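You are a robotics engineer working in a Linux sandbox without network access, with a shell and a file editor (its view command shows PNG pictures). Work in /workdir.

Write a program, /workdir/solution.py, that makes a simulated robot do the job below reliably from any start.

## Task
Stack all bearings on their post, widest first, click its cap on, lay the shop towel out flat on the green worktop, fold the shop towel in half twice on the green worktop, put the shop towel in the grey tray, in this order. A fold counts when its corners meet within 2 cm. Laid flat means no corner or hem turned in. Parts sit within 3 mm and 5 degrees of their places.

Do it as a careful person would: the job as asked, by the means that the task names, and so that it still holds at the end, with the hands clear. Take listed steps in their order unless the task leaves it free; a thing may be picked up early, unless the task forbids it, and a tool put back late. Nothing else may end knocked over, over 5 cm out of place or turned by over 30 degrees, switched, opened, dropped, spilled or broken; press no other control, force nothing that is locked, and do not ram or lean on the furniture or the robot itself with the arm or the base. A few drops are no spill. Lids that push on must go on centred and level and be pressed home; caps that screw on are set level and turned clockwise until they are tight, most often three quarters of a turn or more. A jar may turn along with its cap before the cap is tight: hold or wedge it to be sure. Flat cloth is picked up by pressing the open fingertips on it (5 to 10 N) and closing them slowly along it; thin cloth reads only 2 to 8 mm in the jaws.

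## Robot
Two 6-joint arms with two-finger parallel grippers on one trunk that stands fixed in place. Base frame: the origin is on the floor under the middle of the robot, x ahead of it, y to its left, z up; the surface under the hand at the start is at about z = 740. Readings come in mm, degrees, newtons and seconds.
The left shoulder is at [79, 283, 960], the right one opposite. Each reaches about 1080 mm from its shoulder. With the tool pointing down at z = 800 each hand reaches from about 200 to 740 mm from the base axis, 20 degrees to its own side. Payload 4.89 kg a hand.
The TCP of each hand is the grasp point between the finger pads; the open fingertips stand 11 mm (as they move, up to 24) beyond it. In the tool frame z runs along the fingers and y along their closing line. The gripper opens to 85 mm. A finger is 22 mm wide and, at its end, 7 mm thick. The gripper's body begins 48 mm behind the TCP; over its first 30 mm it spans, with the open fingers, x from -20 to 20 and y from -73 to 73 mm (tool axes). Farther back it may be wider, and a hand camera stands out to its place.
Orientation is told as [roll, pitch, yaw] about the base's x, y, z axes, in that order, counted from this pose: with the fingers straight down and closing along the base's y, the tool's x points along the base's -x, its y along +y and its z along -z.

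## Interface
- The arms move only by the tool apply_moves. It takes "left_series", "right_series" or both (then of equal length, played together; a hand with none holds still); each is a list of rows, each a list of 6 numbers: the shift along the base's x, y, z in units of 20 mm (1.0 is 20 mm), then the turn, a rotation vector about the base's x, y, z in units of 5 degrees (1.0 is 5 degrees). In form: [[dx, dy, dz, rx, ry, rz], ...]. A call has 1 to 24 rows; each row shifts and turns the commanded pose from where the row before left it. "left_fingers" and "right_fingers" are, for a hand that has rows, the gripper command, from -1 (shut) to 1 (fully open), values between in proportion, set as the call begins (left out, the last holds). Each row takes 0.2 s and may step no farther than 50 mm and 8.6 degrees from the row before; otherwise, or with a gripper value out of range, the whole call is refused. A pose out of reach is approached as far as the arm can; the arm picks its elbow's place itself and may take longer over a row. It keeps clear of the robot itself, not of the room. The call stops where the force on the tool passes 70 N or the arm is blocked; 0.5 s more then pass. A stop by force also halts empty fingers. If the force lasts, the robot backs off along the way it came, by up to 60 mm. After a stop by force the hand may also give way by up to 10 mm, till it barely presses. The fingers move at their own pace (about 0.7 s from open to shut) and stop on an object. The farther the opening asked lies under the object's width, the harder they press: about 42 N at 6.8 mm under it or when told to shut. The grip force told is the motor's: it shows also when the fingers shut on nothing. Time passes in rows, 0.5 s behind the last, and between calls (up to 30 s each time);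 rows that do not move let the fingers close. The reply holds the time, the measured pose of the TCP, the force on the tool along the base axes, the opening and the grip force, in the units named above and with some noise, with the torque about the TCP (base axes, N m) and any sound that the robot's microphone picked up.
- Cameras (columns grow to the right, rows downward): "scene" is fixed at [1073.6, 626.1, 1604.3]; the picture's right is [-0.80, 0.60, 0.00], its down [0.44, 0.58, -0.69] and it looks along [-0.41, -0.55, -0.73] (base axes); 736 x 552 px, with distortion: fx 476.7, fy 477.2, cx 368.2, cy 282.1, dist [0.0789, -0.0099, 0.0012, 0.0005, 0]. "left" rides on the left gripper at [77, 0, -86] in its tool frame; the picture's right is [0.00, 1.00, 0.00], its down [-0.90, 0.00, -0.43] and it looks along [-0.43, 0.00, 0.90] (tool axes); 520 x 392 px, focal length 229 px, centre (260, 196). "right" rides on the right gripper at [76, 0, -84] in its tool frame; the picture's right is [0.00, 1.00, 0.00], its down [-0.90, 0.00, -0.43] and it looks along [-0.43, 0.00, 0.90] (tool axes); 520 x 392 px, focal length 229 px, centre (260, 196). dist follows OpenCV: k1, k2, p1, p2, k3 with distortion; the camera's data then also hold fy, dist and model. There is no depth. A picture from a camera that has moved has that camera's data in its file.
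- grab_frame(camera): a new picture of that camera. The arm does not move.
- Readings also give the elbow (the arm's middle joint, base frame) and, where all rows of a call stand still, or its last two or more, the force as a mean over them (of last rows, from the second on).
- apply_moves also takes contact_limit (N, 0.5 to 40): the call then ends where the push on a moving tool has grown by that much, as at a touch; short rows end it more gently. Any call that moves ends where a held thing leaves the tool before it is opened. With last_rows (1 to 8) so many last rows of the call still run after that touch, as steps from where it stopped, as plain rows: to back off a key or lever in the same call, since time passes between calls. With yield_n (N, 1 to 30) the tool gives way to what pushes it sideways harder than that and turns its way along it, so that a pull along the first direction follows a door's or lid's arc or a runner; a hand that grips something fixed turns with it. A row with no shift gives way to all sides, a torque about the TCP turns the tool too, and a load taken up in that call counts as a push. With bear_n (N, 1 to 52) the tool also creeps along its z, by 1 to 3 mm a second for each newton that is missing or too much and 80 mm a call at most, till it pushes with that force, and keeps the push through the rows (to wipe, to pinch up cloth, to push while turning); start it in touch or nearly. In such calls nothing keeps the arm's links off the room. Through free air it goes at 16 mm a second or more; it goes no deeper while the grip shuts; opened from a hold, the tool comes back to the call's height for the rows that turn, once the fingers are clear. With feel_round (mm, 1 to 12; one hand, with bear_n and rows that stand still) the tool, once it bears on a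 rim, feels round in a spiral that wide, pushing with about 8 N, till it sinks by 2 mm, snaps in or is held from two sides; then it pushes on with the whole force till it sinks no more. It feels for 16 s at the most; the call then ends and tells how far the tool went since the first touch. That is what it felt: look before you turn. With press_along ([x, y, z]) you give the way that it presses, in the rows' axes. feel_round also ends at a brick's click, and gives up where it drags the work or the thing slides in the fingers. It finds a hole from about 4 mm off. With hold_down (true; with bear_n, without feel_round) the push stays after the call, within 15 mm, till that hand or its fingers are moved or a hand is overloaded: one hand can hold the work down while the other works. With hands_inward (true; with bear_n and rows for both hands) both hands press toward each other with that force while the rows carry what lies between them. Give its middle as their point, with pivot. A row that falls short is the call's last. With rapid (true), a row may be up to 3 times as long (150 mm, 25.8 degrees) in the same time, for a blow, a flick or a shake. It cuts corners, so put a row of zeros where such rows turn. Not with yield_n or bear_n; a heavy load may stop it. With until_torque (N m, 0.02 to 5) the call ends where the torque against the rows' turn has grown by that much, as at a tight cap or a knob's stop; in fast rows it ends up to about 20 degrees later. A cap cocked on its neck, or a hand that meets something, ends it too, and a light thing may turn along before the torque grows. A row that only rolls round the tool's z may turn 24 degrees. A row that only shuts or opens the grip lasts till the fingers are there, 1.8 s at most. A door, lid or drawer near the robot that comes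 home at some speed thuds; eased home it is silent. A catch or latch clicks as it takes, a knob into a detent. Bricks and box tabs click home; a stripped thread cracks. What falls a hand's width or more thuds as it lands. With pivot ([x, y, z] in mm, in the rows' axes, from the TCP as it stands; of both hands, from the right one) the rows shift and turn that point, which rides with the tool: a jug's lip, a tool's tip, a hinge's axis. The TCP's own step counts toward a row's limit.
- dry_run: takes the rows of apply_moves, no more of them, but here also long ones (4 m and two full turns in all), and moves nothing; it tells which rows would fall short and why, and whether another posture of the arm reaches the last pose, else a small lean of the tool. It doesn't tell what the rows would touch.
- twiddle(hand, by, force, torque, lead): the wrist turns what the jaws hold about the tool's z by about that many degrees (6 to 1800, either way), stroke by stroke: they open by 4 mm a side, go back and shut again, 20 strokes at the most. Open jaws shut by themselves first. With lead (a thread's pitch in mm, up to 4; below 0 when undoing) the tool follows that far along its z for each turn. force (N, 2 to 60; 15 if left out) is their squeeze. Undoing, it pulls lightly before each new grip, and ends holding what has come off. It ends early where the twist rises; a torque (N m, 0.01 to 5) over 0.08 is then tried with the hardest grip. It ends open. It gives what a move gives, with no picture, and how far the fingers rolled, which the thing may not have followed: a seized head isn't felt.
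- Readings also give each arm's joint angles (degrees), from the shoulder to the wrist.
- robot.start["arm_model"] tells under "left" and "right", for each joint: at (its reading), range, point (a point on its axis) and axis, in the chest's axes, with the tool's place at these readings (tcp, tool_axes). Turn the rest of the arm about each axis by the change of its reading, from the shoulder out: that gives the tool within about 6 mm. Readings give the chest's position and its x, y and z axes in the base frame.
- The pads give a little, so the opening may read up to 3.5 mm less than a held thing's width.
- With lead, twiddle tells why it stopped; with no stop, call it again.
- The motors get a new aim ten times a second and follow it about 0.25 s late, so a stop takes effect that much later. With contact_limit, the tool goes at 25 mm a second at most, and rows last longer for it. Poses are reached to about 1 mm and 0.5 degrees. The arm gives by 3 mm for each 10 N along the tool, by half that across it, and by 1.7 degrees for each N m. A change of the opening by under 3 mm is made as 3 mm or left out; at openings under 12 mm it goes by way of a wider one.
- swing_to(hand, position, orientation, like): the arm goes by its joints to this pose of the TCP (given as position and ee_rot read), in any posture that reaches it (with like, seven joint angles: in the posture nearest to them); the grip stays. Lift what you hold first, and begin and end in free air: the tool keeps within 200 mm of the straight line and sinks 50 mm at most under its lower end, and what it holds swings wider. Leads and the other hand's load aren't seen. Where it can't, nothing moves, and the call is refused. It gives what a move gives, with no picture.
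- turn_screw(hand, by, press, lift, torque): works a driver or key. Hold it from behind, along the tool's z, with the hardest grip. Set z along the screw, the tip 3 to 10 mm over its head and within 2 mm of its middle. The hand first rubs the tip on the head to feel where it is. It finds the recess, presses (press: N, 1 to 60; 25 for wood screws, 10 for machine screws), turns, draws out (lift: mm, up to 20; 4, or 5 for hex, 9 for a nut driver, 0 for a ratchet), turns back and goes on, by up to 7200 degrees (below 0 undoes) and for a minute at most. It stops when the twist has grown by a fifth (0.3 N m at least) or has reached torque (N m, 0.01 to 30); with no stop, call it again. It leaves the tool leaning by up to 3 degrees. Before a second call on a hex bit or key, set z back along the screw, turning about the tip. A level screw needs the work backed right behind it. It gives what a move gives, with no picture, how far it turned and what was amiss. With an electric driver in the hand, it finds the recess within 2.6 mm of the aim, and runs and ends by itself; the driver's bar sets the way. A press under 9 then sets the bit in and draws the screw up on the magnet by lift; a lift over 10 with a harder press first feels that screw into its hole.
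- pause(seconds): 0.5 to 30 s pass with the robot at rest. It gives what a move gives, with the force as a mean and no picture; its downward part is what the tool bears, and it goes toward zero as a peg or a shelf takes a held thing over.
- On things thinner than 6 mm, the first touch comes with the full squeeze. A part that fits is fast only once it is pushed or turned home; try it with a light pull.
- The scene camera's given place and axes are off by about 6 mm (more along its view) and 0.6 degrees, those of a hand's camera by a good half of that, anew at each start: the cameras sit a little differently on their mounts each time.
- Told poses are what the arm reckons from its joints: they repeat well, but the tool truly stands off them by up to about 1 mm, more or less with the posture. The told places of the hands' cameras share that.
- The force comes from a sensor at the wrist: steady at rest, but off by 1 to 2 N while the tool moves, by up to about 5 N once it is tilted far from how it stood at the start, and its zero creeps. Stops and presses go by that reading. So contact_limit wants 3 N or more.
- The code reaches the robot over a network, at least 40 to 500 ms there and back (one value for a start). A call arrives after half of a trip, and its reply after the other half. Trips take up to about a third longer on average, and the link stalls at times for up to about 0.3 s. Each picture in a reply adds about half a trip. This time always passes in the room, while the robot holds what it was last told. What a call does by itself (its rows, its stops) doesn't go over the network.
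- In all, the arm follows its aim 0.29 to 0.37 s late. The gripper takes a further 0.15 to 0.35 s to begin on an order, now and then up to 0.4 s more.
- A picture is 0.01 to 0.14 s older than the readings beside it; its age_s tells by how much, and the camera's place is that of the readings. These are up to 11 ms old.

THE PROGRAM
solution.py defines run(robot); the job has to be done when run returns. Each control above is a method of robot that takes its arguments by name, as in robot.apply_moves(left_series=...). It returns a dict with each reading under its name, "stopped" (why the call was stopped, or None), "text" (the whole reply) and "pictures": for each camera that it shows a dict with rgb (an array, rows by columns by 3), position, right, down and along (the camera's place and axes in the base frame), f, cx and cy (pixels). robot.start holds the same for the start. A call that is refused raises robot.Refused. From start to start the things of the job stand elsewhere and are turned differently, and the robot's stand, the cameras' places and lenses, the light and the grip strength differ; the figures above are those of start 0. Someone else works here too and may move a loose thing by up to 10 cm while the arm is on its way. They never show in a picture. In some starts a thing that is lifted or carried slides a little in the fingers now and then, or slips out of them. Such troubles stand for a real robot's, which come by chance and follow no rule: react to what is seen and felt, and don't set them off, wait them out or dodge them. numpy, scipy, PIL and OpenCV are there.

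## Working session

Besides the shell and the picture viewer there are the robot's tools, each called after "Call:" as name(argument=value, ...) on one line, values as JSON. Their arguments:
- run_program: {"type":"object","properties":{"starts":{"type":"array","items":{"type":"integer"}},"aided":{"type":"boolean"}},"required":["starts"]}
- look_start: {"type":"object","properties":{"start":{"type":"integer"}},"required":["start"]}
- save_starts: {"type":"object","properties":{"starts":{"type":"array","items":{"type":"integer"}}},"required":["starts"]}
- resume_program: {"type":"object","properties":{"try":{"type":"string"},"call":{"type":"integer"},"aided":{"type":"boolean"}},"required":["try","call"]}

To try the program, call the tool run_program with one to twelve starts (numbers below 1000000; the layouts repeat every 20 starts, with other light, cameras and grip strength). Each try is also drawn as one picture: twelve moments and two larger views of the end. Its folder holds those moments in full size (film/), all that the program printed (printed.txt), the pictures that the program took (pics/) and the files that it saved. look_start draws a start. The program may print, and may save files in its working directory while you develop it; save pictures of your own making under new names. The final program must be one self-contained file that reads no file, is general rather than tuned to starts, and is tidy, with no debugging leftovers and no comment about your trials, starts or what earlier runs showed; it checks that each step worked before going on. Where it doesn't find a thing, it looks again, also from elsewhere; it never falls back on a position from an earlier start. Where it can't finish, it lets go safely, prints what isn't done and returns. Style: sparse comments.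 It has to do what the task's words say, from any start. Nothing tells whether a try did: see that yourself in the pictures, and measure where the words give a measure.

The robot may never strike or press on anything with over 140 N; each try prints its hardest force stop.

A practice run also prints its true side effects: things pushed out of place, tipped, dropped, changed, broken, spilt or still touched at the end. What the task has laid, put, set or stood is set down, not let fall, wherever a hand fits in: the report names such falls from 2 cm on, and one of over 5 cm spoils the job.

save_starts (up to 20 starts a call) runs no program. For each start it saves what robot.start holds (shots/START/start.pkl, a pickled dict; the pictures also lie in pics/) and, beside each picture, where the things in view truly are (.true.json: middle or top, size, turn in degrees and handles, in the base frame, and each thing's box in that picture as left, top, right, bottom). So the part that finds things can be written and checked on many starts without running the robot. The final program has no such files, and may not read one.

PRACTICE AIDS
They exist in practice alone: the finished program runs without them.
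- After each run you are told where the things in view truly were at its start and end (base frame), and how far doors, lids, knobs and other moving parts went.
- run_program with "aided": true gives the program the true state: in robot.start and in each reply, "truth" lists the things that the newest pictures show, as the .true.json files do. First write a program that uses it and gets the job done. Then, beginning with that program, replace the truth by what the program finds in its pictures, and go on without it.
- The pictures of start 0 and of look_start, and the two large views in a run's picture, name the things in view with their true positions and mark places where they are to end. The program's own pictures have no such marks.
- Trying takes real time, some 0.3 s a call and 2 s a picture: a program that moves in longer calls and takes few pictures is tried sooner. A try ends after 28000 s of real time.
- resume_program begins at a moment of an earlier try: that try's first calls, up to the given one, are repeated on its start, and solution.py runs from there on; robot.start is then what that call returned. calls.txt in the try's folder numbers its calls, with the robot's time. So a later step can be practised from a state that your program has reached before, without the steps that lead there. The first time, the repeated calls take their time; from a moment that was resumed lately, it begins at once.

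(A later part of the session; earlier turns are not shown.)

Call:
run_program(starts=[60,61,62,63,64,65,66,68,69,70,73,74], aided=true)

```text
start 60: the program ran to its end; ended at 279 s after 185 calls; force stops 0; side effects: none; picture: runs/035_start60/film.png
truly, at the start (base frame, mm): white-sealed bearing middle [726.0, 240.0, 755.0], turned -90.0 degrees; black-sealed bearing middle [644.0, 118.0, 756.0], turned -90.0 degrees; blue-sealed bearing middle [611.0, 220.0, 756.0], turned -28.0 degrees; red-sealed bearing middle [723.0, 87.0, 755.0], turned 39.0 degrees; green-sealed bearing middle [612.0, 293.0, 752.0], turned -130.0 degrees; orange-sealed bearing middle [736.0, 170.0, 754.0], turned -90.0 degrees; brown-sealed bearing middle [676.0, 180.0, 753.0], turned -90.0 degrees; keeper cap middle [478.0, 225.0, 758.0], turned 77.0 degrees; shop towel middle [712.0, -206.0, 761.0], its own corners [[684.0, -205.0, 741.0], [627.0, -290.0, 759.0], [769.0, -255.0, 741.0], [806.0, -76.0, 744.0]], 25% lying open; green worktop top [797.0, -210.0, 740.0], turned -90.0 degrees; grey tray top [603.0, -550.0, 744.0], turned -84.0 degrees; bearing board middle [608.0, 180.0, 744.0], turned -90.0 degrees; bearing post middle [523.0, 140.0, 804.0], turned -90.0 degrees; new copper coil middle [758.0, 660.0, 759.0], turned -90.0 degrees
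truly, at the end (base frame, mm): white-sealed bearing middle [726.0, 240.0, 755.0], turned -90.0 degrees; black-sealed bearing middle [644.0, 118.0, 756.0], turned -90.0 degrees; blue-sealed bearing middle [611.0, 220.0, 756.0], turned -28.0 degrees; red-sealed bearing middle [723.0, 87.0, 755.0], turned 39.0 degrees; green-sealed bearing middle [612.0, 293.0, 752.0], turned -130.0 degrees; orange-sealed bearing middle [736.0, 170.0, 754.0], turned -90.0 degrees; brown-sealed bearing middle [676.0, 180.0, 753.0], turned -90.0 degrees; keeper cap middle [478.0, 225.0, 758.0], turned 77.0 degrees; shop towel middle [524.0, -53.0, 745.0], its own corners [[442.0, -162.0, 744.0], [428.0, -138.0, 741.0], [502.0, -131.0, 748.0], [432.0, -152.0, 742.0]], 26% lying open; green worktop top [797.0, -210.0, 740.0], turned -90.0 degrees; grey tray top [603.0, -550.0, 744.0], turned -84.0 degrees; bearing post middle [523.0, 140.0, 804.0], turned -90.0 degrees; bearing board middle [608.0, 180.0, 744.0], turned -90.0 degrees

start 61: the program ran to its end; ended at 366 s after 184 calls; force stops 0; side effects: none; picture: runs/035_start61/film.png
truly, at the start (base frame, mm): white-sealed bearing middle [695.0, 232.0, 755.0], turned -102.0 degrees; black-sealed bearing middle [604.0, 28.0, 756.0], turned -74.0 degrees; blue-sealed bearing middle [526.0, 245.0, 753.0], turned -24.0 degrees; red-sealed bearing middle [559.0, 122.0, 755.0], turned 10.0 degrees; green-sealed bearing middle [500.0, 171.0, 754.0], turned -156.0 degrees; orange-sealed bearing middle [698.0, 89.0, 754.0], turned -36.0 degrees; brown-sealed bearing middle [681.0, 39.0, 753.0], turned -177.0 degrees; keeper cap middle [386.0, 146.0, 749.0], turned 171.0 degrees; shop towel middle [576.0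, -219.0, 758.0], its own corners [[554.0, -201.0, 741.0], [458.0, -262.0, 744.0], [622.0, -320.0, 741.0], [694.0, -107.0, 741.0]], 29% lying open; green worktop top [747.0, -260.0, 740.0], turned -90.0 degrees; grey tray top [513.0, -576.0, 744.0], turned -93.0 degrees; bearing board middle [558.0, 130.0, 744.0], turned -90.0 degrees; bearing post middle [473.0, 90.0, 804.0], turned -90.0 degrees
truly, at the end (base frame, mm): white-sealed bearing middle [695.0, 232.0, 755.0], turned -102.0 degrees; black-sealed bearing middle [604.0, 28.0, 756.0], turned -74.0 degrees; blue-sealed bearing middle [526.0, 245.0, 753.0], turned -24.0 degrees; red-sealed bearing middle [559.0, 122.0, 755.0], turned 10.0 degrees; green-sealed bearing middle [500.0, 171.0, 754.0], turned -156.0 degrees; orange-sealed bearing middle [698.0, 89.0, 754.0], turned -36.0 degrees; brown-sealed bearing middle [681.0, 39.0, 753.0], turned -177.0 degrees; keeper cap middle [386.0, 146.0, 749.0], turned 171.0 degrees; shop towel middle [623.0, -203.0, 741.0], its own corners [[817.0, -19.0, 755.0], [439.0, -19.0, 741.0], [426.0, -397.0, 741.0], [818.0, -399.0, 745.0]], 98% lying open; green worktop top [747.0, -260.0, 740.0], turned -90.0 degrees; grey tray top [513.0, -576.0, 744.0], turned -93.0 degrees; blue t-shirt middle [845.0, -622.0, 784.0], its own corners (two of the hem, then the upper outer ends) [[751.0, -630.0, 743.0], [855.0, -604.0, 742.0], [764.0, -748.0, 752.0], [776.0, -563.0, 741.0]], the middle of its top edge [954.0, -654.0, 744.0], 12% lying open; bearing board middle [558.0, 130.0, 744.0], turned -90.0 degrees; bearing post middle [473.0, 90.0, 804.0], turned -90.0 degrees; grey tray middle [513.0, -576.0, 757.0], turned -93.0 degrees

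start 62: the program ran to its end; ended at 404 s after 229 calls; force stops 0; side effects: none; picture: runs/035_start62/film.png
truly, at the start (base frame, mm): white-sealed bearing middle [666.0, 263.0, 755.0], turned 95.0 degrees; black-sealed bearing middle [561.0, 139.0, 756.0], turned 62.0 degrees; blue-sealed bearing middle [547.0, 315.0, 756.0], turned -107.0 degrees; red-sealed bearing middle [592.0, 227.0, 755.0], turned -4.0 degrees; green-sealed bearing middle [442.0, 344.0, 751.0], turned 29.0 degrees; orange-sealed bearing middle [511.0, 231.0, 754.0], turned 171.0 degrees; brown-sealed bearing middle [349.0, 197.0, 753.0], turned -15.0 degrees; keeper cap middle [469.0, 111.0, 749.0], turned 69.0 degrees; shop towel middle [592.0, -116.0, 762.0], its own corners [[568.0, -95.0, 741.0], [487.0, -162.0, 748.0], [619.0, -209.0, 741.0], [732.0, -49.0, 744.0]], 25% lying open; green worktop top [697.0, -160.0, 740.0], turned -90.0 degrees; grey tray top [514.0, -452.0, 744.0], turned -98.0 degrees; bearing board middle [508.0, 230.0, 744.0], turned -90.0 degrees; bearing post middle [423.0, 190.0, 804.0], turned -90.0 degrees; new copper coil middle [658.0, 710.0, 759.0], turned -90.0 degrees
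truly, at the end (base frame, mm): white-sealed bearing middle [666.0, 263.0, 755.0], turned 95.0 degrees; black-sealed bearing middle [561.0, 139.0, 756.0], turned 62.0 degrees; blue-sealed bearing middle [547.0, 315.0, 756.0], turned -107.0 degrees; red-sealed bearing middle [592.0, 227.0, 755.0], turned -4.0 degrees; green-sealed bearing middle [442.0, 344.0, 751.0], turned 29.0 degrees; orange-sealed bearing middle [511.0, 231.0, 754.0], turned 171.0 degrees; brown-sealed bearing middle [349.0, 197.0, 753.0], turned -15.0 degrees; keeper cap middle [469.0, 111.0, 749.0], turned 69.0 degrees; shop towel middle [516.0, -472.0, 752.0], its own corners [[503.0, -454.0, 748.0], [421.0, -405.0, 758.0], [413.0, -355.0, 745.0], [423.0, -369.0, 747.0]], 27% lying open; green worktop top [697.0, -160.0, 740.0], turned -90.0 degrees; grey tray top [514.0, -452.0, 744.0], turned -98.0 degrees; blue t-shirt middle [795.0, -522.0, 784.0], its own corners (two of the hem, then the upper outer ends) [[701.0, -530.0, 743.0], [805.0, -504.0, 742.0], [714.0, -648.0, 752.0], [726.0, -463.0, 741.0]], the middle of its top edge [904.0, -554.0, 744.0], 12% lying open; grey tray middle [514.0, -452.0, 757.0], turned -98.0 degrees; bearing board middle [508.0, 230.0, 744.0], turned -90.0 degrees; bearing post middle [423.0, 190.0, 804.0], turned -90.0 degrees

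start 63: the program ran to its end; ended at 260 s after 163 calls; force stops 0; side effects: none; picture: runs/035_start63/film.png
truly, at the start (base frame, mm): white-sealed bearing middle [422.0, 139.0, 755.0], turned -42.0 degrees; black-sealed bearing middle [586.0, 1.0, 756.0], turned -104.0 degrees; blue-sealed bearing middle [593.0, 161.0, 756.0], turned 147.0 degrees; red-sealed bearing middle [698.0, -3.0, 755.0], turned -157.0 degrees; green-sealed bearing middle [510.0, 170.0, 754.0], turned 81.0 degrees; orange-sealed bearing middle [686.0, 70.0, 754.0], turned -90.0 degrees; brown-sealed bearing middle [584.0, 91.0, 753.0], turned -154.0 degrees; keeper cap middle [731.0, 176.0, 749.0], turned -28.0 degrees; shop towel middle [639.0, -328.0, 760.0], its own corners [[608.0, -322.0, 741.0], [528.0, -388.0, 742.0], [689.0, -396.0, 744.0], [767.0, -225.0, 741.0]], 27% lying open; green worktop top [747.0, -310.0, 740.0], turned -90.0 degrees; grey tray top [555.0, -615.0, 744.0], turned -109.0 degrees; bearing post middle [473.0, 40.0, 804.0], turned -90.0 degrees; bearing board middle [558.0, 80.0, 744.0], turned -90.0 degrees; new copper coil middle [708.0, 560.0, 759.0], turned -90.0 degrees; wing nut middle [768.0, 697.0, 867.0], turned -90.0 degrees; red scrap tray middle [828.0, 530.0, 757.0], turned -90.0 degrees
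truly, at the end (base frame, mm): white-sealed bearing middle [422.0, 139.0, 755.0], turned -42.0 degrees; black-sealed bearing middle [586.0, 1.0, 756.0], turned -104.0 degrees; blue-sealed bearing middle [593.0, 161.0, 756.0], turned 147.0 degrees; red-sealed bearing middle [698.0, -1.0, 755.0], turned -160.0 degrees; green-sealed bearing middle [510.0, 170.0, 754.0], turned 81.0 degrees; orange-sealed bearing middle [686.0, 70.0, 754.0], turned -90.0 degrees; brown-sealed bearing middle [584.0, 91.0, 753.0], turned -154.0 degrees; keeper cap middle [731.0, 176.0, 749.0], turned -28.0 degrees; shop towel middle [694.0, -168.0, 746.0], its own corners [[589.0, -58.0, 741.0], [455.0, -278.0, 741.0], [819.0, -404.0, 741.0], [850.0, -92.0, 755.0]], 78% lying open; green worktop top [747.0, -310.0, 740.0], turned -90.0 degrees; grey tray top [555.0, -615.0, 744.0], turned -109.0 degrees; blue t-shirt middle [845.0, -672.0, 784.0], its own corners (two of the hem, then the upper outer ends) [[751.0, -680.0, 743.0], [855.0, -654.0, 742.0], [764.0, -798.0, 752.0], [776.0, -613.0, 741.0]], the middle of its top edge [954.0, -704.0, 744.0], 12% lying open; bearing board middle [558.0, 80.0, 744.0], turned -90.0 degrees; grey tray middle [555.0, -615.0, 757.0], turned -109.0 degrees; bearing post middle [473.0, 40.0, 804.0], turned -90.0 degrees

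start 64: the program ran to its end; ended at 402 s after 205 calls; force stops 0; side effects: none; picture: runs/035_start64/film.png
truly, at the start (base frame, mm): white-sealed bearing middle [707.0, 297.0, 755.0], turned -76.0 degrees; black-sealed bearing middle [612.0, 143.0, 756.0], turned 31.0 degrees; blue-sealed bearing middle [592.0, 292.0, 756.0], turned -90.0 degrees; red-sealed bearing middle [680.0, 158.0, 755.0], turned -90.0 degrees; green-sealed bearing middle [522.0, 330.0, 754.0], turned 2.0 degrees; orange-sealed bearing middle [686.0, 220.0, 754.0], turned -90.0 degrees; brown-sealed bearing middle [599.0, 229.0, 753.0], turned -147.0 degrees; keeper cap middle [474.0, 269.0, 758.0], turned -70.0 degrees; shop towel middle [598.0, -145.0, 760.0], its own corners [[555.0, -148.0, 741.0], [485.0, -186.0, 741.0], [654.0, -265.0, 745.0], [731.0, -59.0, 741.0]], 30% lying open; green worktop top [747.0, -160.0, 740.0], turned -90.0 degrees; grey tray top [536.0, -504.0, 744.0], turned -100.0 degrees; bearing board middle [558.0, 230.0, 744.0], turned -90.0 degrees; bearing post middle [473.0, 190.0, 804.0], turned -90.0 degrees; new copper coil middle [708.0, 710.0, 759.0], turned -90.0 degrees
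truly, at the end (base frame, mm): white-sealed bearing middle [707.0, 297.0, 755.0], turned -76.0 degrees; black-sealed bearing middle [612.0, 143.0, 756.0], turned 31.0 degrees; blue-sealed bearing middle [592.0, 292.0, 756.0], turned -90.0 degrees; red-sealed bearing middle [680.0, 158.0, 755.0], turned -90.0 degrees; green-sealed bearing middle [522.0, 330.0, 754.0], turned 2.0 degrees; orange-sealed bearing middle [686.0, 220.0, 754.0], turned -90.0 degrees; brown-sealed bearing middle [599.0, 229.0, 753.0], turned -147.0 degrees; keeper cap middle [474.0, 269.0, 758.0], turned -70.0 degrees; shop towel middle [647.0, -114.0, 742.0], its own corners [[833.0, 70.0, 741.0], [463.0, 68.0, 758.0], [456.0, -317.0, 741.0], [836.0, -284.0, 741.0]], 95% lying open; green worktop top [747.0, -160.0, 740.0], turned -90.0 degrees; grey tray top [536.0, -504.0, 744.0], turned -100.0 degrees; blue t-shirt middle [845.0, -522.0, 784.0], its own corners (two of the hem, then the upper outer ends) [[751.0, -530.0, 743.0], [855.0, -504.0, 742.0], [764.0, -648.0, 752.0], [776.0, -463.0, 741.0]], the middle of its top edge [954.0, -554.0, 744.0], 12% lying open; bearing board middle [558.0, 230.0, 744.0], turned -90.0 degrees; bearing post middle [473.0, 190.0, 804.0], turned -90.0 degrees; grey tray middle [536.0, -504.0, 757.0], turned -100.0 degrees

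start 65: the program ran to its end; ended at 422 s after 267 calls; force stops 0; side effects: none; picture: runs/035_start65/film.png
truly, at the start (base frame, mm): white-sealed bearing middle [629.0, 293.0, 753.0], turned 16.0 degrees; black-sealed bearing middle [507.0, 121.0, 755.0], turned 37.0 degrees; blue-sealed bearing middle [492.0, 292.0, 756.0], turned -90.0 degrees; red-sealed bearing middle [580.0, 158.0, 755.0], turned -90.0 degrees; green-sealed bearing middle [362.0, 321.0, 754.0], turned -95.0 degrees; orange-sealed bearing middle [586.0, 220.0, 754.0], turned -90.0 degrees; brown-sealed bearing middle [454.0, 211.0, 753.0], turned -85.0 degrees; keeper cap middle [278.0, 225.0, 752.0], turned 87.0 degrees; shop towel middle [543.0, -176.0, 759.0], its own corners [[511.0, -161.0, 741.0], [433.0, -213.0, 746.0], [586.0, -268.0, 741.0], [681.0, -70.0, 741.0]], 28% lying open; green worktop top [647.0, -160.0, 740.0], turned -90.0 degrees; grey tray top [450.0, -506.0, 744.0], turned -116.0 degrees; new copper coil middle [608.0, 710.0, 759.0], turned -90.0 degrees; bearing board middle [458.0, 230.0, 744.0], turned -90.0 degrees; red scrap tray middle [728.0, 680.0, 757.0], turned -90.0 degrees; wing nut middle [668.0, 847.0, 867.0], turned -90.0 degrees; bearing post middle [373.0, 190.0, 804.0], turned -90.0 degrees
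truly, at the end (base frame, mm): white-sealed bearing middle [629.0, 293.0, 753.0], turned 16.0 degrees; black-sealed bearing middle [507.0, 121.0, 755.0], turned 37.0 degrees; blue-sealed bearing middle [492.0, 292.0, 756.0], turned -90.0 degrees; red-sealed bearing middle [580.0, 158.0, 755.0], turned -90.0 degrees; green-sealed bearing middle [362.0, 321.0, 754.0], turned -95.0 degrees; orange-sealed bearing middle [586.0, 220.0, 754.0], turned -90.0 degrees; brown-sealed bearing middle [454.0, 211.0, 753.0], turned -85.0 degrees; keeper cap middle [278.0, 225.0, 752.0], turned 87.0 degrees; shop towel middle [431.0, -525.0, 748.0], its own corners [[365.0, -404.0, 750.0], [379.0, -403.0, 747.0], [378.0, -399.0, 745.0], [382.0, -439.0, 764.0]], 27% lying open; green worktop top [647.0, -160.0, 740.0], turned -90.0 degrees; grey tray top [450.0, -506.0, 744.0], turned -116.0 degrees; blue t-shirt middle [745.0, -522.0, 784.0], its own corners (two of the hem, then the upper outer ends) [[651.0, -530.0, 743.0], [755.0, -504.0, 742.0], [664.0, -648.0, 752.0], [676.0, -463.0, 741.0]], the middle of its top edge [854.0, -554.0, 744.0], 12% lying open; grey tray middle [450.0, -506.0, 757.0], turned -116.0 degrees; bearing board middle [458.0, 230.0, 744.0], turned -90.0 degrees; bearing post middle [373.0, 190.0, 804.0], turned -90.0 degrees; new copper coil middle [608.0, 710.0, 759.0], turned -90.0 degrees

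start 66: the program ran to its end; ended at 351 s after 220 calls; force stops 0; side effects: none; picture: runs/035_start66/film.png
truly, at the start (base frame, mm): white-sealed bearing middle [611.0, 190.0, 755.0], turned -114.0 degrees; black-sealed bearing middle [462.0, 78.0, 756.0], turned -46.0 degrees; blue-sealed bearing middle [492.0, 192.0, 756.0], turned -90.0 degrees; red-sealed bearing middle [570.0, 30.0, 755.0], turned -85.0 degrees; green-sealed bearing middle [381.0, 216.0, 754.0], turned -147.0 degrees; orange-sealed bearing middle [586.0, 120.0, 754.0], turned -90.0 degrees; brown-sealed bearing middle [538.0, 99.0, 753.0], turned 41.0 degrees; keeper cap middle [310.0, 213.0, 758.0], turned -73.0 degrees; shop towel middle [472.0, -182.0, 759.0], its own corners [[443.0, -185.0, 741.0], [399.0, -282.0, 743.0], [558.0, -237.0, 741.0], [525.0, -34.0, 741.0]], 27% lying open; green worktop top [647.0, -260.0, 740.0], turned -90.0 degrees; grey tray top [465.0, -617.0, 744.0], turned -104.0 degrees; new copper coil middle [608.0, 610.0, 759.0], turned -90.0 degrees; red scrap tray middle [728.0, 580.0, 757.0], turned -90.0 degrees; wing nut middle [668.0, 747.0, 867.0], turned -90.0 degrees; volute cover middle [654.0, 800.0, 875.0], turned -90.0 degrees; bearing board middle [458.0, 130.0, 744.0], turned -90.0 degrees
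truly, at the end (base frame, mm): white-sealed bearing middle [611.0, 190.0, 755.0], turned -114.0 degrees; black-sealed bearing middle [462.0, 78.0, 756.0], turned -46.0 degrees; blue-sealed bearing middle [492.0, 192.0, 756.0], turned -90.0 degrees; red-sealed bearing middle [570.0, 30.0, 755.0], turned -85.0 degrees; orange-sealed bearing middle [586.0, 120.0, 754.0], turned -90.0 degrees; brown-sealed bearing middle [538.0, 99.0, 753.0], turned 41.0 degrees; shop towel middle [450.0, -639.0, 749.0], its own corners [[376.0, -521.0, 753.0], [421.0, -686.0, 750.0], [381.0, -519.0, 745.0], [367.0, -534.0, 745.0]], 25% lying open; green worktop top [647.0, -260.0, 740.0], turned -90.0 degrees; grey tray top [465.0, -617.0, 744.0], turned -104.0 degrees; blue t-shirt middle [745.0, -622.0, 784.0], its own corners (two of the hem, then the upper outer ends) [[651.0, -630.0, 743.0], [755.0, -604.0, 742.0], [664.0, -748.0, 752.0], [676.0, -563.0, 741.0]], the middle of its top edge [854.0, -654.0, 744.0], 12% lying open; grey tray middle [465.0, -617.0, 757.0], turned -104.0 degrees

start 68: the program ran to its end; ended at 409 s after 227 calls; force stops 0; side effects: none; picture: runs/035_start68/film.png
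truly, at the start (base frame, mm): white-sealed bearing middle [669.0, 271.0, 755.0], turned -104.0 degrees; black-sealed bearing middle [594.0, 118.0, 756.0], turned -90.0 degrees; blue-sealed bearing middle [533.0, 284.0, 756.0], turned -159.0 degrees; red-sealed bearing middle [699.0, 111.0, 755.0], turned -36.0 degrees; green-sealed bearing middle [533.0, 217.0, 754.0], turned 171.0 degrees; orange-sealed bearing middle [686.0, 170.0, 754.0], turned -90.0 degrees; brown-sealed bearing middle [615.0, 187.0, 753.0], turned 148.0 degrees; keeper cap middle [452.0, 304.0, 752.0], turned 9.0 degrees; shop towel middle [601.0, -164.0, 760.0], its own corners [[575.0, -146.0, 741.0], [493.0, -213.0, 742.0], [653.0, -260.0, 742.0], [745.0, -53.0, 741.0]], 27% lying open; green worktop top [747.0, -210.0, 740.0], turned -90.0 degrees; grey tray top [556.0, -565.0, 744.0], turned -117.0 degrees; bearing board middle [558.0, 180.0, 744.0], turned -90.0 degrees; bearing post middle [473.0, 140.0, 804.0], turned -90.0 degrees
truly, at the end (base frame, mm): white-sealed bearing middle [669.0, 271.0, 755.0], turned -104.0 degrees; black-sealed bearing middle [594.0, 118.0, 756.0], turned -90.0 degrees; blue-sealed bearing middle [533.0, 284.0, 756.0], turned -159.0 degrees; red-sealed bearing middle [699.0, 111.0, 755.0], turned -36.0 degrees; green-sealed bearing middle [533.0, 217.0, 754.0], turned 171.0 degrees; orange-sealed bearing middle [686.0, 170.0, 754.0], turned -90.0 degrees; brown-sealed bearing middle [615.0, 187.0, 753.0], turned 148.0 degrees; keeper cap middle [452.0, 304.0, 752.0], turned 9.0 degrees; shop towel middle [550.0, -593.0, 748.0], its own corners [[499.0, -469.0, 758.0], [510.0, -492.0, 765.0], [497.0, -471.0, 745.0], [498.0, -475.0, 747.0]], 25%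 lying open; green worktop top [747.0, -210.0, 740.0], turned -90.0 degrees; grey tray top [556.0, -565.0, 744.0], turned -117.0 degrees; blue t-shirt middle [845.0, -572.0, 784.0], its own corners (two of the hem, then the upper outer ends) [[751.0, -580.0, 743.0], [855.0, -554.0, 742.0], [764.0, -698.0, 752.0], [776.0, -513.0, 741.0]], the middle of its top edge [954.0, -604.0, 744.0], 12% lying open; grey tray middle [556.0, -565.0, 757.0], turned -117.0 degrees; bearing post middle [473.0, 140.0, 804.0], turned -90.0 degrees; bearing board middle [558.0, 180.0, 744.0], turned -90.0 degrees

start 69: the program ran to its end; ended at 283 s after 124 calls; force stops 0; side effects: none; picture: runs/035_start69/film.png
truly, at the start (base frame, mm): white-sealed bearing middle [576.0, 240.0, 755.0], turned -90.0 degrees; black-sealed bearing middle [462.0, 104.0, 756.0], turned 154.0 degrees; blue-sealed bearing middle [495.0, 292.0, 754.0], turned -112.0 degrees; red-sealed bearing middle [563.0, 77.0, 755.0], turned 36.0 degrees; green-sealed bearing middle [291.0, 186.0, 752.0], turned -65.0 degrees; orange-sealed bearing middle [586.0, 170.0, 754.0], turned -90.0 degrees; brown-sealed bearing middle [487.0, 189.0, 753.0], turned 47.0 degrees; keeper cap middle [622.0, 295.0, 753.0], turned 85.0 degrees; shop towel middle [564.0, -126.0, 759.0], its own corners [[536.0, -137.0, 741.0], [503.0, -233.0, 741.0], [659.0, -168.0, 757.0], [611.0, 42.0, 741.0]], 29% lying open; green worktop top [647.0, -210.0, 740.0], turned -90.0 degrees; grey tray top [474.0, -513.0, 744.0], turned -90.0 degrees; bearing board middle [458.0, 180.0, 744.0], turned -90.0 degrees; bearing post middle [373.0, 140.0, 804.0], turned -90.0 degrees; new copper coil middle [608.0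, 660.0, 759.0], turned -90.0 degrees; red scrap tray middle [728.0, 630.0, 757.0], turned -90.0 degrees
truly, at the end (base frame, mm): white-sealed bearing middle [576.0, 240.0, 755.0], turned -90.0 degrees; black-sealed bearing middle [462.0, 104.0, 756.0], turned 154.0 degrees; blue-sealed bearing middle [495.0, 292.0, 754.0], turned -112.0 degrees; red-sealed bearing middle [563.0, 77.0, 755.0], turned 36.0 degrees; green-sealed bearing middle [291.0, 186.0, 752.0], turned -65.0 degrees; orange-sealed bearing middle [586.0, 170.0, 754.0], turned -90.0 degrees; brown-sealed bearing middle [487.0, 189.0, 753.0], turned 47.0 degrees; keeper cap middle [622.0, 295.0, 753.0], turned 85.0 degrees; shop towel middle [639.0, -168.0, 742.0], its own corners [[455.0, -377.0, 742.0], [445.0, -6.0, 759.0], [820.0, 41.0, 743.0], [826.0, -331.0, 761.0]], 97% lying open; green worktop top [647.0, -210.0, 740.0], turned -90.0 degrees; grey tray top [474.0, -513.0, 744.0], turned -90.0 degrees; blue t-shirt middle [745.0, -572.0, 784.0], its own corners (two of the hem, then the upper outer ends) [[651.0, -580.0, 743.0], [755.0, -554.0, 742.0], [664.0, -698.0, 752.0], [676.0, -513.0, 741.0]], the middle of its top edge [854.0, -604.0, 744.0], 12% lying open; grey tray middle [474.0, -513.0, 757.0], turned -90.0 degrees; bearing board middle [458.0, 180.0, 744.0], turned -90.0 degrees

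start 70: the program ran to its end; ended at 475 s after 274 calls; force stops 0; side effects: none; picture: runs/035_start70/film.png
truly, at the start (base frame, mm): white-sealed bearing middle [697.0, 238.0, 755.0], turned 26.0 degrees; black-sealed bearing middle [597.0, 81.0, 756.0], turned -13.0 degrees; blue-sealed bearing middle [584.0, 294.0, 754.0], turned 54.0 degrees; red-sealed bearing middle [680.0, 108.0, 755.0], turned -90.0 degrees; green-sealed bearing middle [503.0, 218.0, 754.0], turned 8.0 degrees; orange-sealed bearing middle [570.0, 207.0, 754.0], turned -53.0 degrees; brown-sealed bearing middle [625.0, 193.0, 753.0], turned -90.0 degrees; keeper cap middle [352.0, 224.0, 749.0], turned -150.0 degrees; shop towel middle [563.0, -153.0, 763.0], its own corners [[534.0, -164.0, 741.0], [472.0, -242.0, 741.0], [613.0, -216.0, 748.0], [647.0, -7.0, 741.0]], 22% lying open; green worktop top [747.0, -210.0, 740.0], turned -90.0 degrees; grey tray top [566.0, -519.0, 744.0], turned -96.0 degrees; bearing board middle [558.0, 180.0, 744.0], turned -90.0 degrees; bearing post middle [473.0, 140.0, 804.0], turned -90.0 degrees; new copper coil middle [708.0, 660.0, 759.0], turned -90.0 degrees
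truly, at the end (base frame, mm): white-sealed bearing middle [697.0, 238.0, 755.0], turned 26.0 degrees; black-sealed bearing middle [597.0, 81.0, 756.0], turned -13.0 degrees; blue-sealed bearing middle [584.0, 294.0, 754.0], turned 54.0 degrees; red-sealed bearing middle [680.0, 108.0, 755.0], turned -90.0 degrees; green-sealed bearing middle [503.0, 218.0, 754.0], turned 8.0 degrees; orange-sealed bearing middle [570.0, 207.0, 754.0], turned -53.0 degrees; brown-sealed bearing middle [625.0, 193.0, 753.0], turned -90.0 degrees; keeper cap middle [352.0, 224.0, 749.0], turned -150.0 degrees; shop towel middle [547.0, -528.0, 749.0], its own corners [[649.0, -445.0, 747.0], [630.0, -456.0, 760.0], [659.0, -449.0, 754.0], [646.0, -444.0, 753.0]], 25% lying open; green worktop top [747.0, -210.0, 740.0], turned -90.0 degrees; grey tray top [566.0, -519.0, 744.0], turned -96.0 degrees; blue t-shirt middle [845.0, -573.0, 784.0], its own corners (two of the hem, then the upper outer ends) [[751.0, -580.0, 743.0], [855.0, -554.0, 742.0], [764.0, -698.0, 752.0], [776.0, -513.0, 741.0]], the middle of its top edge [954.0, -604.0, 744.0], 12% lying open; grey tray middle [566.0, -519.0, 757.0], turned -96.0 degrees; bearing post middle [473.0, 140.0, 804.0], turned -90.0 degrees; bearing board middle [558.0, 180.0, 744.0], turned -90.0 degrees; new copper coil middle [708.0, 660.0, 759.0], turned -90.0 degrees

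start 73: the program ran to its end; ended at 342 s after 237 calls; force stops 0; side effects: none; picture: runs/035_start73/film.png
truly, at the start (base frame, mm): white-sealed bearing middle [677.0, 221.0, 755.0], turned -134.0 degrees; black-sealed bearing middle [558.0, 124.0, 756.0], turned 2.0 degrees; blue-sealed bearing middle [499.0, 213.0, 756.0], turned 37.0 degrees; red-sealed bearing middle [663.0, 64.0, 755.0], turned 100.0 degrees; green-sealed bearing middle [403.0, 188.0, 754.0], turned 65.0 degrees; orange-sealed bearing middle [686.0, 120.0, 754.0], turned -90.0 degrees; brown-sealed bearing middle [557.0, 41.0, 753.0], turned -114.0 degrees; keeper cap middle [396.0, 246.0, 753.0], turned -129.0 degrees; shop towel middle [618.0, -234.0, 761.0], its own corners [[594.0, -222.0, 741.0], [512.0, -285.0, 743.0], [666.0, -311.0, 741.0], [765.0, -153.0, 741.0]], 25% lying open; green worktop top [747.0, -260.0, 740.0], turned -90.0 degrees; grey tray top [546.0, -629.0, 744.0], turned -84.0 degrees; bearing board middle [558.0, 130.0, 744.0], turned -90.0 degrees; bearing post middle [473.0, 90.0, 804.0], turned -90.0 degrees; new copper coil middle [708.0, 610.0, 759.0], turned -90.0 degrees
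truly, at the end (base frame, mm): white-sealed bearing middle [677.0, 221.0, 755.0], turned -134.0 degrees; black-sealed bearing middle [558.0, 124.0, 756.0], turned 2.0 degrees; blue-sealed bearing middle [499.0, 213.0, 756.0], turned 37.0 degrees; red-sealed bearing middle [663.0, 64.0, 755.0], turned 100.0 degrees; green-sealed bearing middle [403.0, 188.0, 754.0], turned 65.0 degrees; orange-sealed bearing middle [686.0, 120.0, 754.0], turned -90.0 degrees; brown-sealed bearing middle [557.0, 41.0, 753.0], turned -114.0 degrees; keeper cap middle [396.0, 246.0, 753.0], turned -129.0 degrees; shop towel middle [519.0, -644.0, 749.0], its own corners [[607.0, -541.0, 747.0], [587.0, -538.0, 758.0], [606.0, -537.0, 745.0], [587.0, -575.0, 760.0]], 25% lying open; green worktop top [747.0, -260.0, 740.0], turned -90.0 degrees; grey tray top [546.0, -629.0, 744.0], turned -84.0 degrees; blue t-shirt middle [845.0, -622.0, 784.0], its own corners (two of the hem, then the upper outer ends) [[751.0, -630.0, 743.0], [855.0, -604.0, 742.0], [764.0, -748.0, 752.0], [776.0, -563.0, 741.0]], the middle of its top edge [954.0, -654.0, 744.0], 12% lying open; grey tray middle [546.0, -629.0, 757.0], turned -84.0 degrees; new copper coil middle [708.0, 610.0, 759.0], turned -90.0 degrees

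start 74: the program ran to its end; ended at 410 s after 246 calls; force stops 0; side effects: none; picture: runs/035_start74/film.png
truly, at the start (base frame, mm): white-sealed bearing middle [676.0, 240.0, 755.0], turned -90.0 degrees; black-sealed bearing middle [586.0, 80.0, 756.0], turned -175.0 degrees; blue-sealed bearing middle [574.0, 268.0, 756.0], turned -72.0 degrees; red-sealed bearing middle [578.0, 157.0, 755.0], turned -94.0 degrees; green-sealed bearing middle [493.0, 278.0, 754.0], turned 44.0 degrees; orange-sealed bearing middle [686.0, 170.0, 754.0], turned -90.0 degrees; brown-sealed bearing middle [666.0, 94.0, 753.0], turned -98.0 degrees; keeper cap middle [402.0, 276.0, 758.0], turned 2.0 degrees; shop towel middle [676.0, -160.0, 758.0], its own corners [[638.0, -149.0, 742.0], [572.0, -229.0, 745.0], [737.0, -222.0, 741.0], [782.0, -19.0, 741.0]], 30% lying open; green worktop top [747.0, -210.0, 740.0], turned -90.0 degrees; grey tray top [596.0, -585.0, 744.0], turned -96.0 degrees; new copper coil middle [708.0, 660.0, 759.0], turned -90.0 degrees; red scrap tray middle [828.0, 630.0, 757.0], turned -90.0 degrees; wing nut middle [768.0, 797.0, 867.0], turned -90.0 degrees; volute cover middle [754.0, 850.0, 875.0], turned -90.0 degrees; bearing board middle [558.0, 180.0, 744.0], turned -90.0 degrees
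truly, at the end (base frame, mm): black-sealed bearing middle [586.0, 80.0, 756.0], turned -175.0 degrees; red-sealed bearing middle [578.0, 157.0, 755.0], turned -94.0 degrees; brown-sealed bearing middle [666.0, 94.0, 753.0], turned -98.0 degrees; shop towel middle [574.0, -582.0, 747.0], its own corners [[663.0, -481.0, 749.0], [667.0, -476.0, 745.0], [647.0, -490.0, 760.0], [656.0, -497.0, 748.0]], 26% lying open; green worktop top [747.0, -210.0, 740.0], turned -90.0 degrees; grey tray top [596.0, -585.0, 744.0], turned -96.0 degrees; blue t-shirt middle [844.0, -573.0, 784.0], its own corners (two of the hem, then the upper outer ends) [[751.0, -580.0, 742.0], [855.0, -554.0, 742.0], [765.0, -701.0, 752.0], [775.0, -513.0, 741.0]], the middle of its top edge [954.0, -604.0, 744.0], 12% lying open; grey tray middle [596.0, -585.0, 757.0], turned -96.0 degrees; bearing post middle [473.0, 140.0, 804.0], turned -90.0 degrees; bearing board middle [558.0, 180.0, 744.0], turned -90.0 degrees; new copper coil middle [708.0, 660.0, 759.0], turned -90.0 degrees
```

```bash
cd /workdir && for d in runs/035_start*; do echo "== $d"; grep -E "^(GAPS|FLAT|HALF|QUARTER|STOWED|UNFIN|draw|fold|END|.*Unfinished)" $d/log.txt | cut -c1-150; done
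```

```text
== runs/035_start60
FLAT 166.3 1798227368.69
fold 1 far [(-43, 20), (47, 20)]
GAPS fold1 [ 27.  28. 363. 377. 380. 393.] 0.51
HALF True
GAPS slid [ 27.  29. 364. 379. 380. 394.] 0.51
fold 2 far [(135, 20), (44, 20)]
GAPS fold2 [14. 15. 28. 68. 73. 75.] 0.26
QUARTER False
STOWED None
END 278.5 1798227788.43
== runs/035_start61
UNFINISHED Traceback (most recent call last):
    raise Unfinished("the towel does not lie flat")
<run_path>.Unfinished: the towel does not lie flat
END 365.8 1798228022.61
== runs/035_start62
FLAT 171.7 1798227282.35
fold 1 far [(-44, 20), (46, 20)]
GAPS fold1 [ 11. 100. 388. 388. 395. 397.] 0.5
HALF True
GAPS slid [ 13.  98. 390. 391. 396. 398.] 0.5
fold 2 far [(-47, 20), (44, 20)]
GAPS fold2 [ 12.  19.  29. 105. 119. 131.] 0.25
QUARTER True
GAPS lined [ 13.  19.  30. 106. 120. 132.] 0.26
draw [ 532.7 -272.4] [-0.1 -1. ] [ 533.8 -254.4  764.     5.     0.    -3.4] False
GAPS pinched [ 13.  21.  31. 102. 118. 130.] 0.24
GAPS leg [ 13.  32.  40.  98. 119. 132.] 0.23
GAPS leg [ 14.  33.  43.  96. 117. 131.] 0.24
GAPS leg [ 15.  36.  44.  96. 116. 129.] 0.21
GAPS leg [ 17.  38.  52.  97. 117. 135.] 0.24
GAPS tray [ 17.  38.  52.  96. 117. 134.] 0.27
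STOWED True
END 402.9 1798228072.09
== runs/035_start63
UNFINISHED Traceback (most recent call last):
    raise Unfinished("the towel does not lie flat")
<run_path>.Unfinished: the towel does not lie flat
END 260.2 1798227874.39
== runs/035_start64
UNFINISHED Traceback (most recent call last):
    raise Unfinished("the towel does not lie flat")
<run_path>.Unfinished: the towel does not lie flat
END 401.6 1798227997.11
== runs/035_start65
FLAT 231.2 1798227466.15
fold 1 far [(-43, 20), (48, 20)]
GAPS fold1 [  7.  18. 381. 388. 388. 395.] 0.5
HALF True
GAPS slid [  7.  16. 383. 388. 390. 394.] 0.51
fold 2 far [(-44, 20), (46, 20)]
GAPS fold2 [ 7. 11. 18. 23. 28. 37.] 0.27
QUARTER True
GAPS lined [ 7. 11. 18. 30. 34. 44.] 0.26
draw [ 537.9 -346.6] [-0.4 -0.9] [ 543.6 -329.5  764.     5.     0.   -18.4] False
GAPS pinched [ 7. 10. 17. 31. 36. 45.] 0.25
GAPS leg [ 7. 10. 12. 39. 44. 46.] 0.23
GAPS leg [ 6. 10. 12. 35. 40. 41.] 0.22
GAPS leg [ 5. 14. 15. 41. 42. 45.] 0.22
GAPS leg [ 5. 14. 15. 40. 41. 44.] 0.24
GAPS tray [ 5. 14. 15. 40. 41. 44.] 0.27
STOWED False
END 421.5 1798228173.31
== runs/035_start66
FLAT 142.1 1798227287.18
fold 1 far [(-46, 20), (44, 20)]
GAPS fold1 [ 12.  17. 384. 385. 395. 396.] 0.49
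HALF True
GAPS slid [ 11.  15. 388. 388. 399. 399.] 0.5
fold 2 far [(-44, 20), (45, 20)]
GAPS fold2 [ 12.  15.  21. 166. 172. 173.] 0.26
QUARTER True
GAPS lined [ 11.  15.  22. 156. 161. 165.] 0.26
draw [ 536.4 -453.9] [-0.3 -1. ] [ 536.7 -435.9  764.     5.     0.    -1.1] False
GAPS pinched [ 10.  14.  21. 158. 163. 168.] 0.24
GAPS leg [ 11.  12.  19. 156. 162. 163.] 0.21
GAPS leg [  9.  12.  17. 158. 164. 165.] 0.22
GAPS leg [  9.  18.  20. 153. 161. 162.] 0.22
GAPS leg [ 10.  18.  21. 161. 171. 172.] 0.24
GAPS tray [ 10.  18.  21. 161. 171. 172.] 0.25
STOWED False
END 350.8 1798228033.83
== runs/035_start68
FLAT 157.7 1798227299.06
fold 1 far [(132, 20), (43, 20)]
GAPS fold1 [  5.  13. 381. 384. 392. 395.] 0.5
HALF True
GAPS slid [  7.  11. 382. 386. 392. 396.] 0.49
fold 2 far [(-45, 20), (45, 20)]
GAPS fold2 [ 4. 18. 19. 28. 29. 32.] 0.26
QUARTER True
GAPS lined [ 5. 17. 19. 28. 31. 33.] 0.26
draw [ 500.3 -350.8] [ 0.3 -1. ] [ 493.9 -334.   764.     5.     0.    20.9] True
GAPS pinched [ 5. 16. 17. 28. 31. 33.] 0.24
GAPS leg [ 5. 16. 17. 28. 31. 33.] 0.23
GAPS leg [ 5. 16. 17. 28. 31. 33.] 0.22
GAPS leg [ 5. 13. 13. 26. 28. 32.] 0.23
GAPS leg [ 5. 13. 13. 26. 28. 32.] 0.24
GAPS tray [ 5. 13. 13. 26. 28. 32.] 0.25
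STOWED False
END 408.3 1798228165.8
== runs/035_start69
UNFINISHED Traceback (most recent call last):
    raise Unfinished("the towel does not lie flat")
<run_path>.Unfinished: the towel does not lie flat
END 282.4 1798227871.76
== runs/035_start70
FLAT 266.4 1798227762.57
fold 1 far [(135, 20), (46, 20)]
GAPS fold1 [  7.  17. 374. 379. 388. 393.] 0.51
HALF True
GAPS slid [  5.  19. 373. 377. 388. 392.] 0.51
fold 2 far [(-46, 20), (45, 20)]
GAPS fold2 [12. 19. 22. 24. 28. 30.] 0.26
QUARTER True
GAPS lined [14. 18. 21. 23. 30. 32.] 0.26
draw [ 737.4 -374.3] [-0.8 -0.6] [ 752.  -363.7  764.     5.     0.   -54. ] True
GAPS pinched [14. 17. 19. 21. 29. 31.] 0.24
GAPS leg [14. 17. 19. 20. 29. 31.] 0.23
GAPS leg [15. 17. 19. 20. 29. 31.] 0.22
GAPS leg [ 7. 13. 14. 21. 26. 31.] 0.23
GAPS leg [ 7. 13. 14. 21. 26. 30.] 0.24
GAPS tray [ 7. 13. 14. 21. 26. 30.] 0.25
STOWED True
END 474.7 1798228569.11
== runs/035_start73
FLAT 165.8 1798227406.86
fold 1 far [(-44, 20), (46, 20)]
GAPS fold1 [ 22.  24. 366. 374. 383. 390.] 0.49
HALF True
GAPS slid [ 22.  23. 371. 377. 388. 393.] 0.5
fold 2 far [(-45, 20), (46, 20)]
GAPS fold2 [10. 20. 23. 25. 31. 36.] 0.26
QUARTER True
GAPS lined [ 9. 22. 22. 37. 38. 44.] 0.26
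draw [ 717.6 -483.7] [-0.6 -0.8] [ 725.3 -467.4  764.     5.     0.   -25.2] True
GAPS pinched [ 6. 23. 23. 40. 40. 44.] 0.24
GAPS leg [ 5. 23. 23. 39. 40. 43.] 0.23
GAPS leg [ 4. 23. 24. 40. 41. 44.] 0.23
GAPS leg [ 5. 24. 24. 37. 42. 45.] 0.23
GAPS leg [ 5. 23. 23. 37. 42. 45.] 0.25
GAPS tray [ 5. 23. 23. 37. 42. 45.] 0.25
STOWED True
END 341.9 1798228132.4
== runs/035_start74
FLAT 145.5 1798227217.54
fold 1 far [(-42, 20), (51, 20)]
fold 1 far [(-43, 20), (51, 20)]
GAPS fold1 [ 25.  33. 353. 371. 378. 395.] 0.5
HALF True
GAPS slid [ 16.  34. 363. 373. 387. 397.] 0.5
fold 2 far [(-45, 20), (46, 20)]
GAPS fold2 [ 7. 12. 14. 17. 25. 28.] 0.26
QUARTER True
GAPS lined [ 6. 13. 14. 16. 21. 27.] 0.26
draw [ 758.1 -442.5] [-0.8 -0.6] [ 772.8 -432.   764.     5.     0.   -54.6] True
GAPS pinched [ 6. 13. 15. 16. 22. 27.] 0.25
GAPS leg [ 7. 13. 15. 16. 23. 28.] 0.23
GAPS leg [ 7. 13. 15. 16. 23. 28.] 0.22
GAPS leg [ 5. 13. 14. 17. 17. 18.] 0.23
GAPS leg [ 7. 16. 17. 22. 23. 28.] 0.25
GAPS tray [ 8. 17. 17. 21. 24. 29.] 0.26
STOWED False
END 409.7 1798228226.54
```

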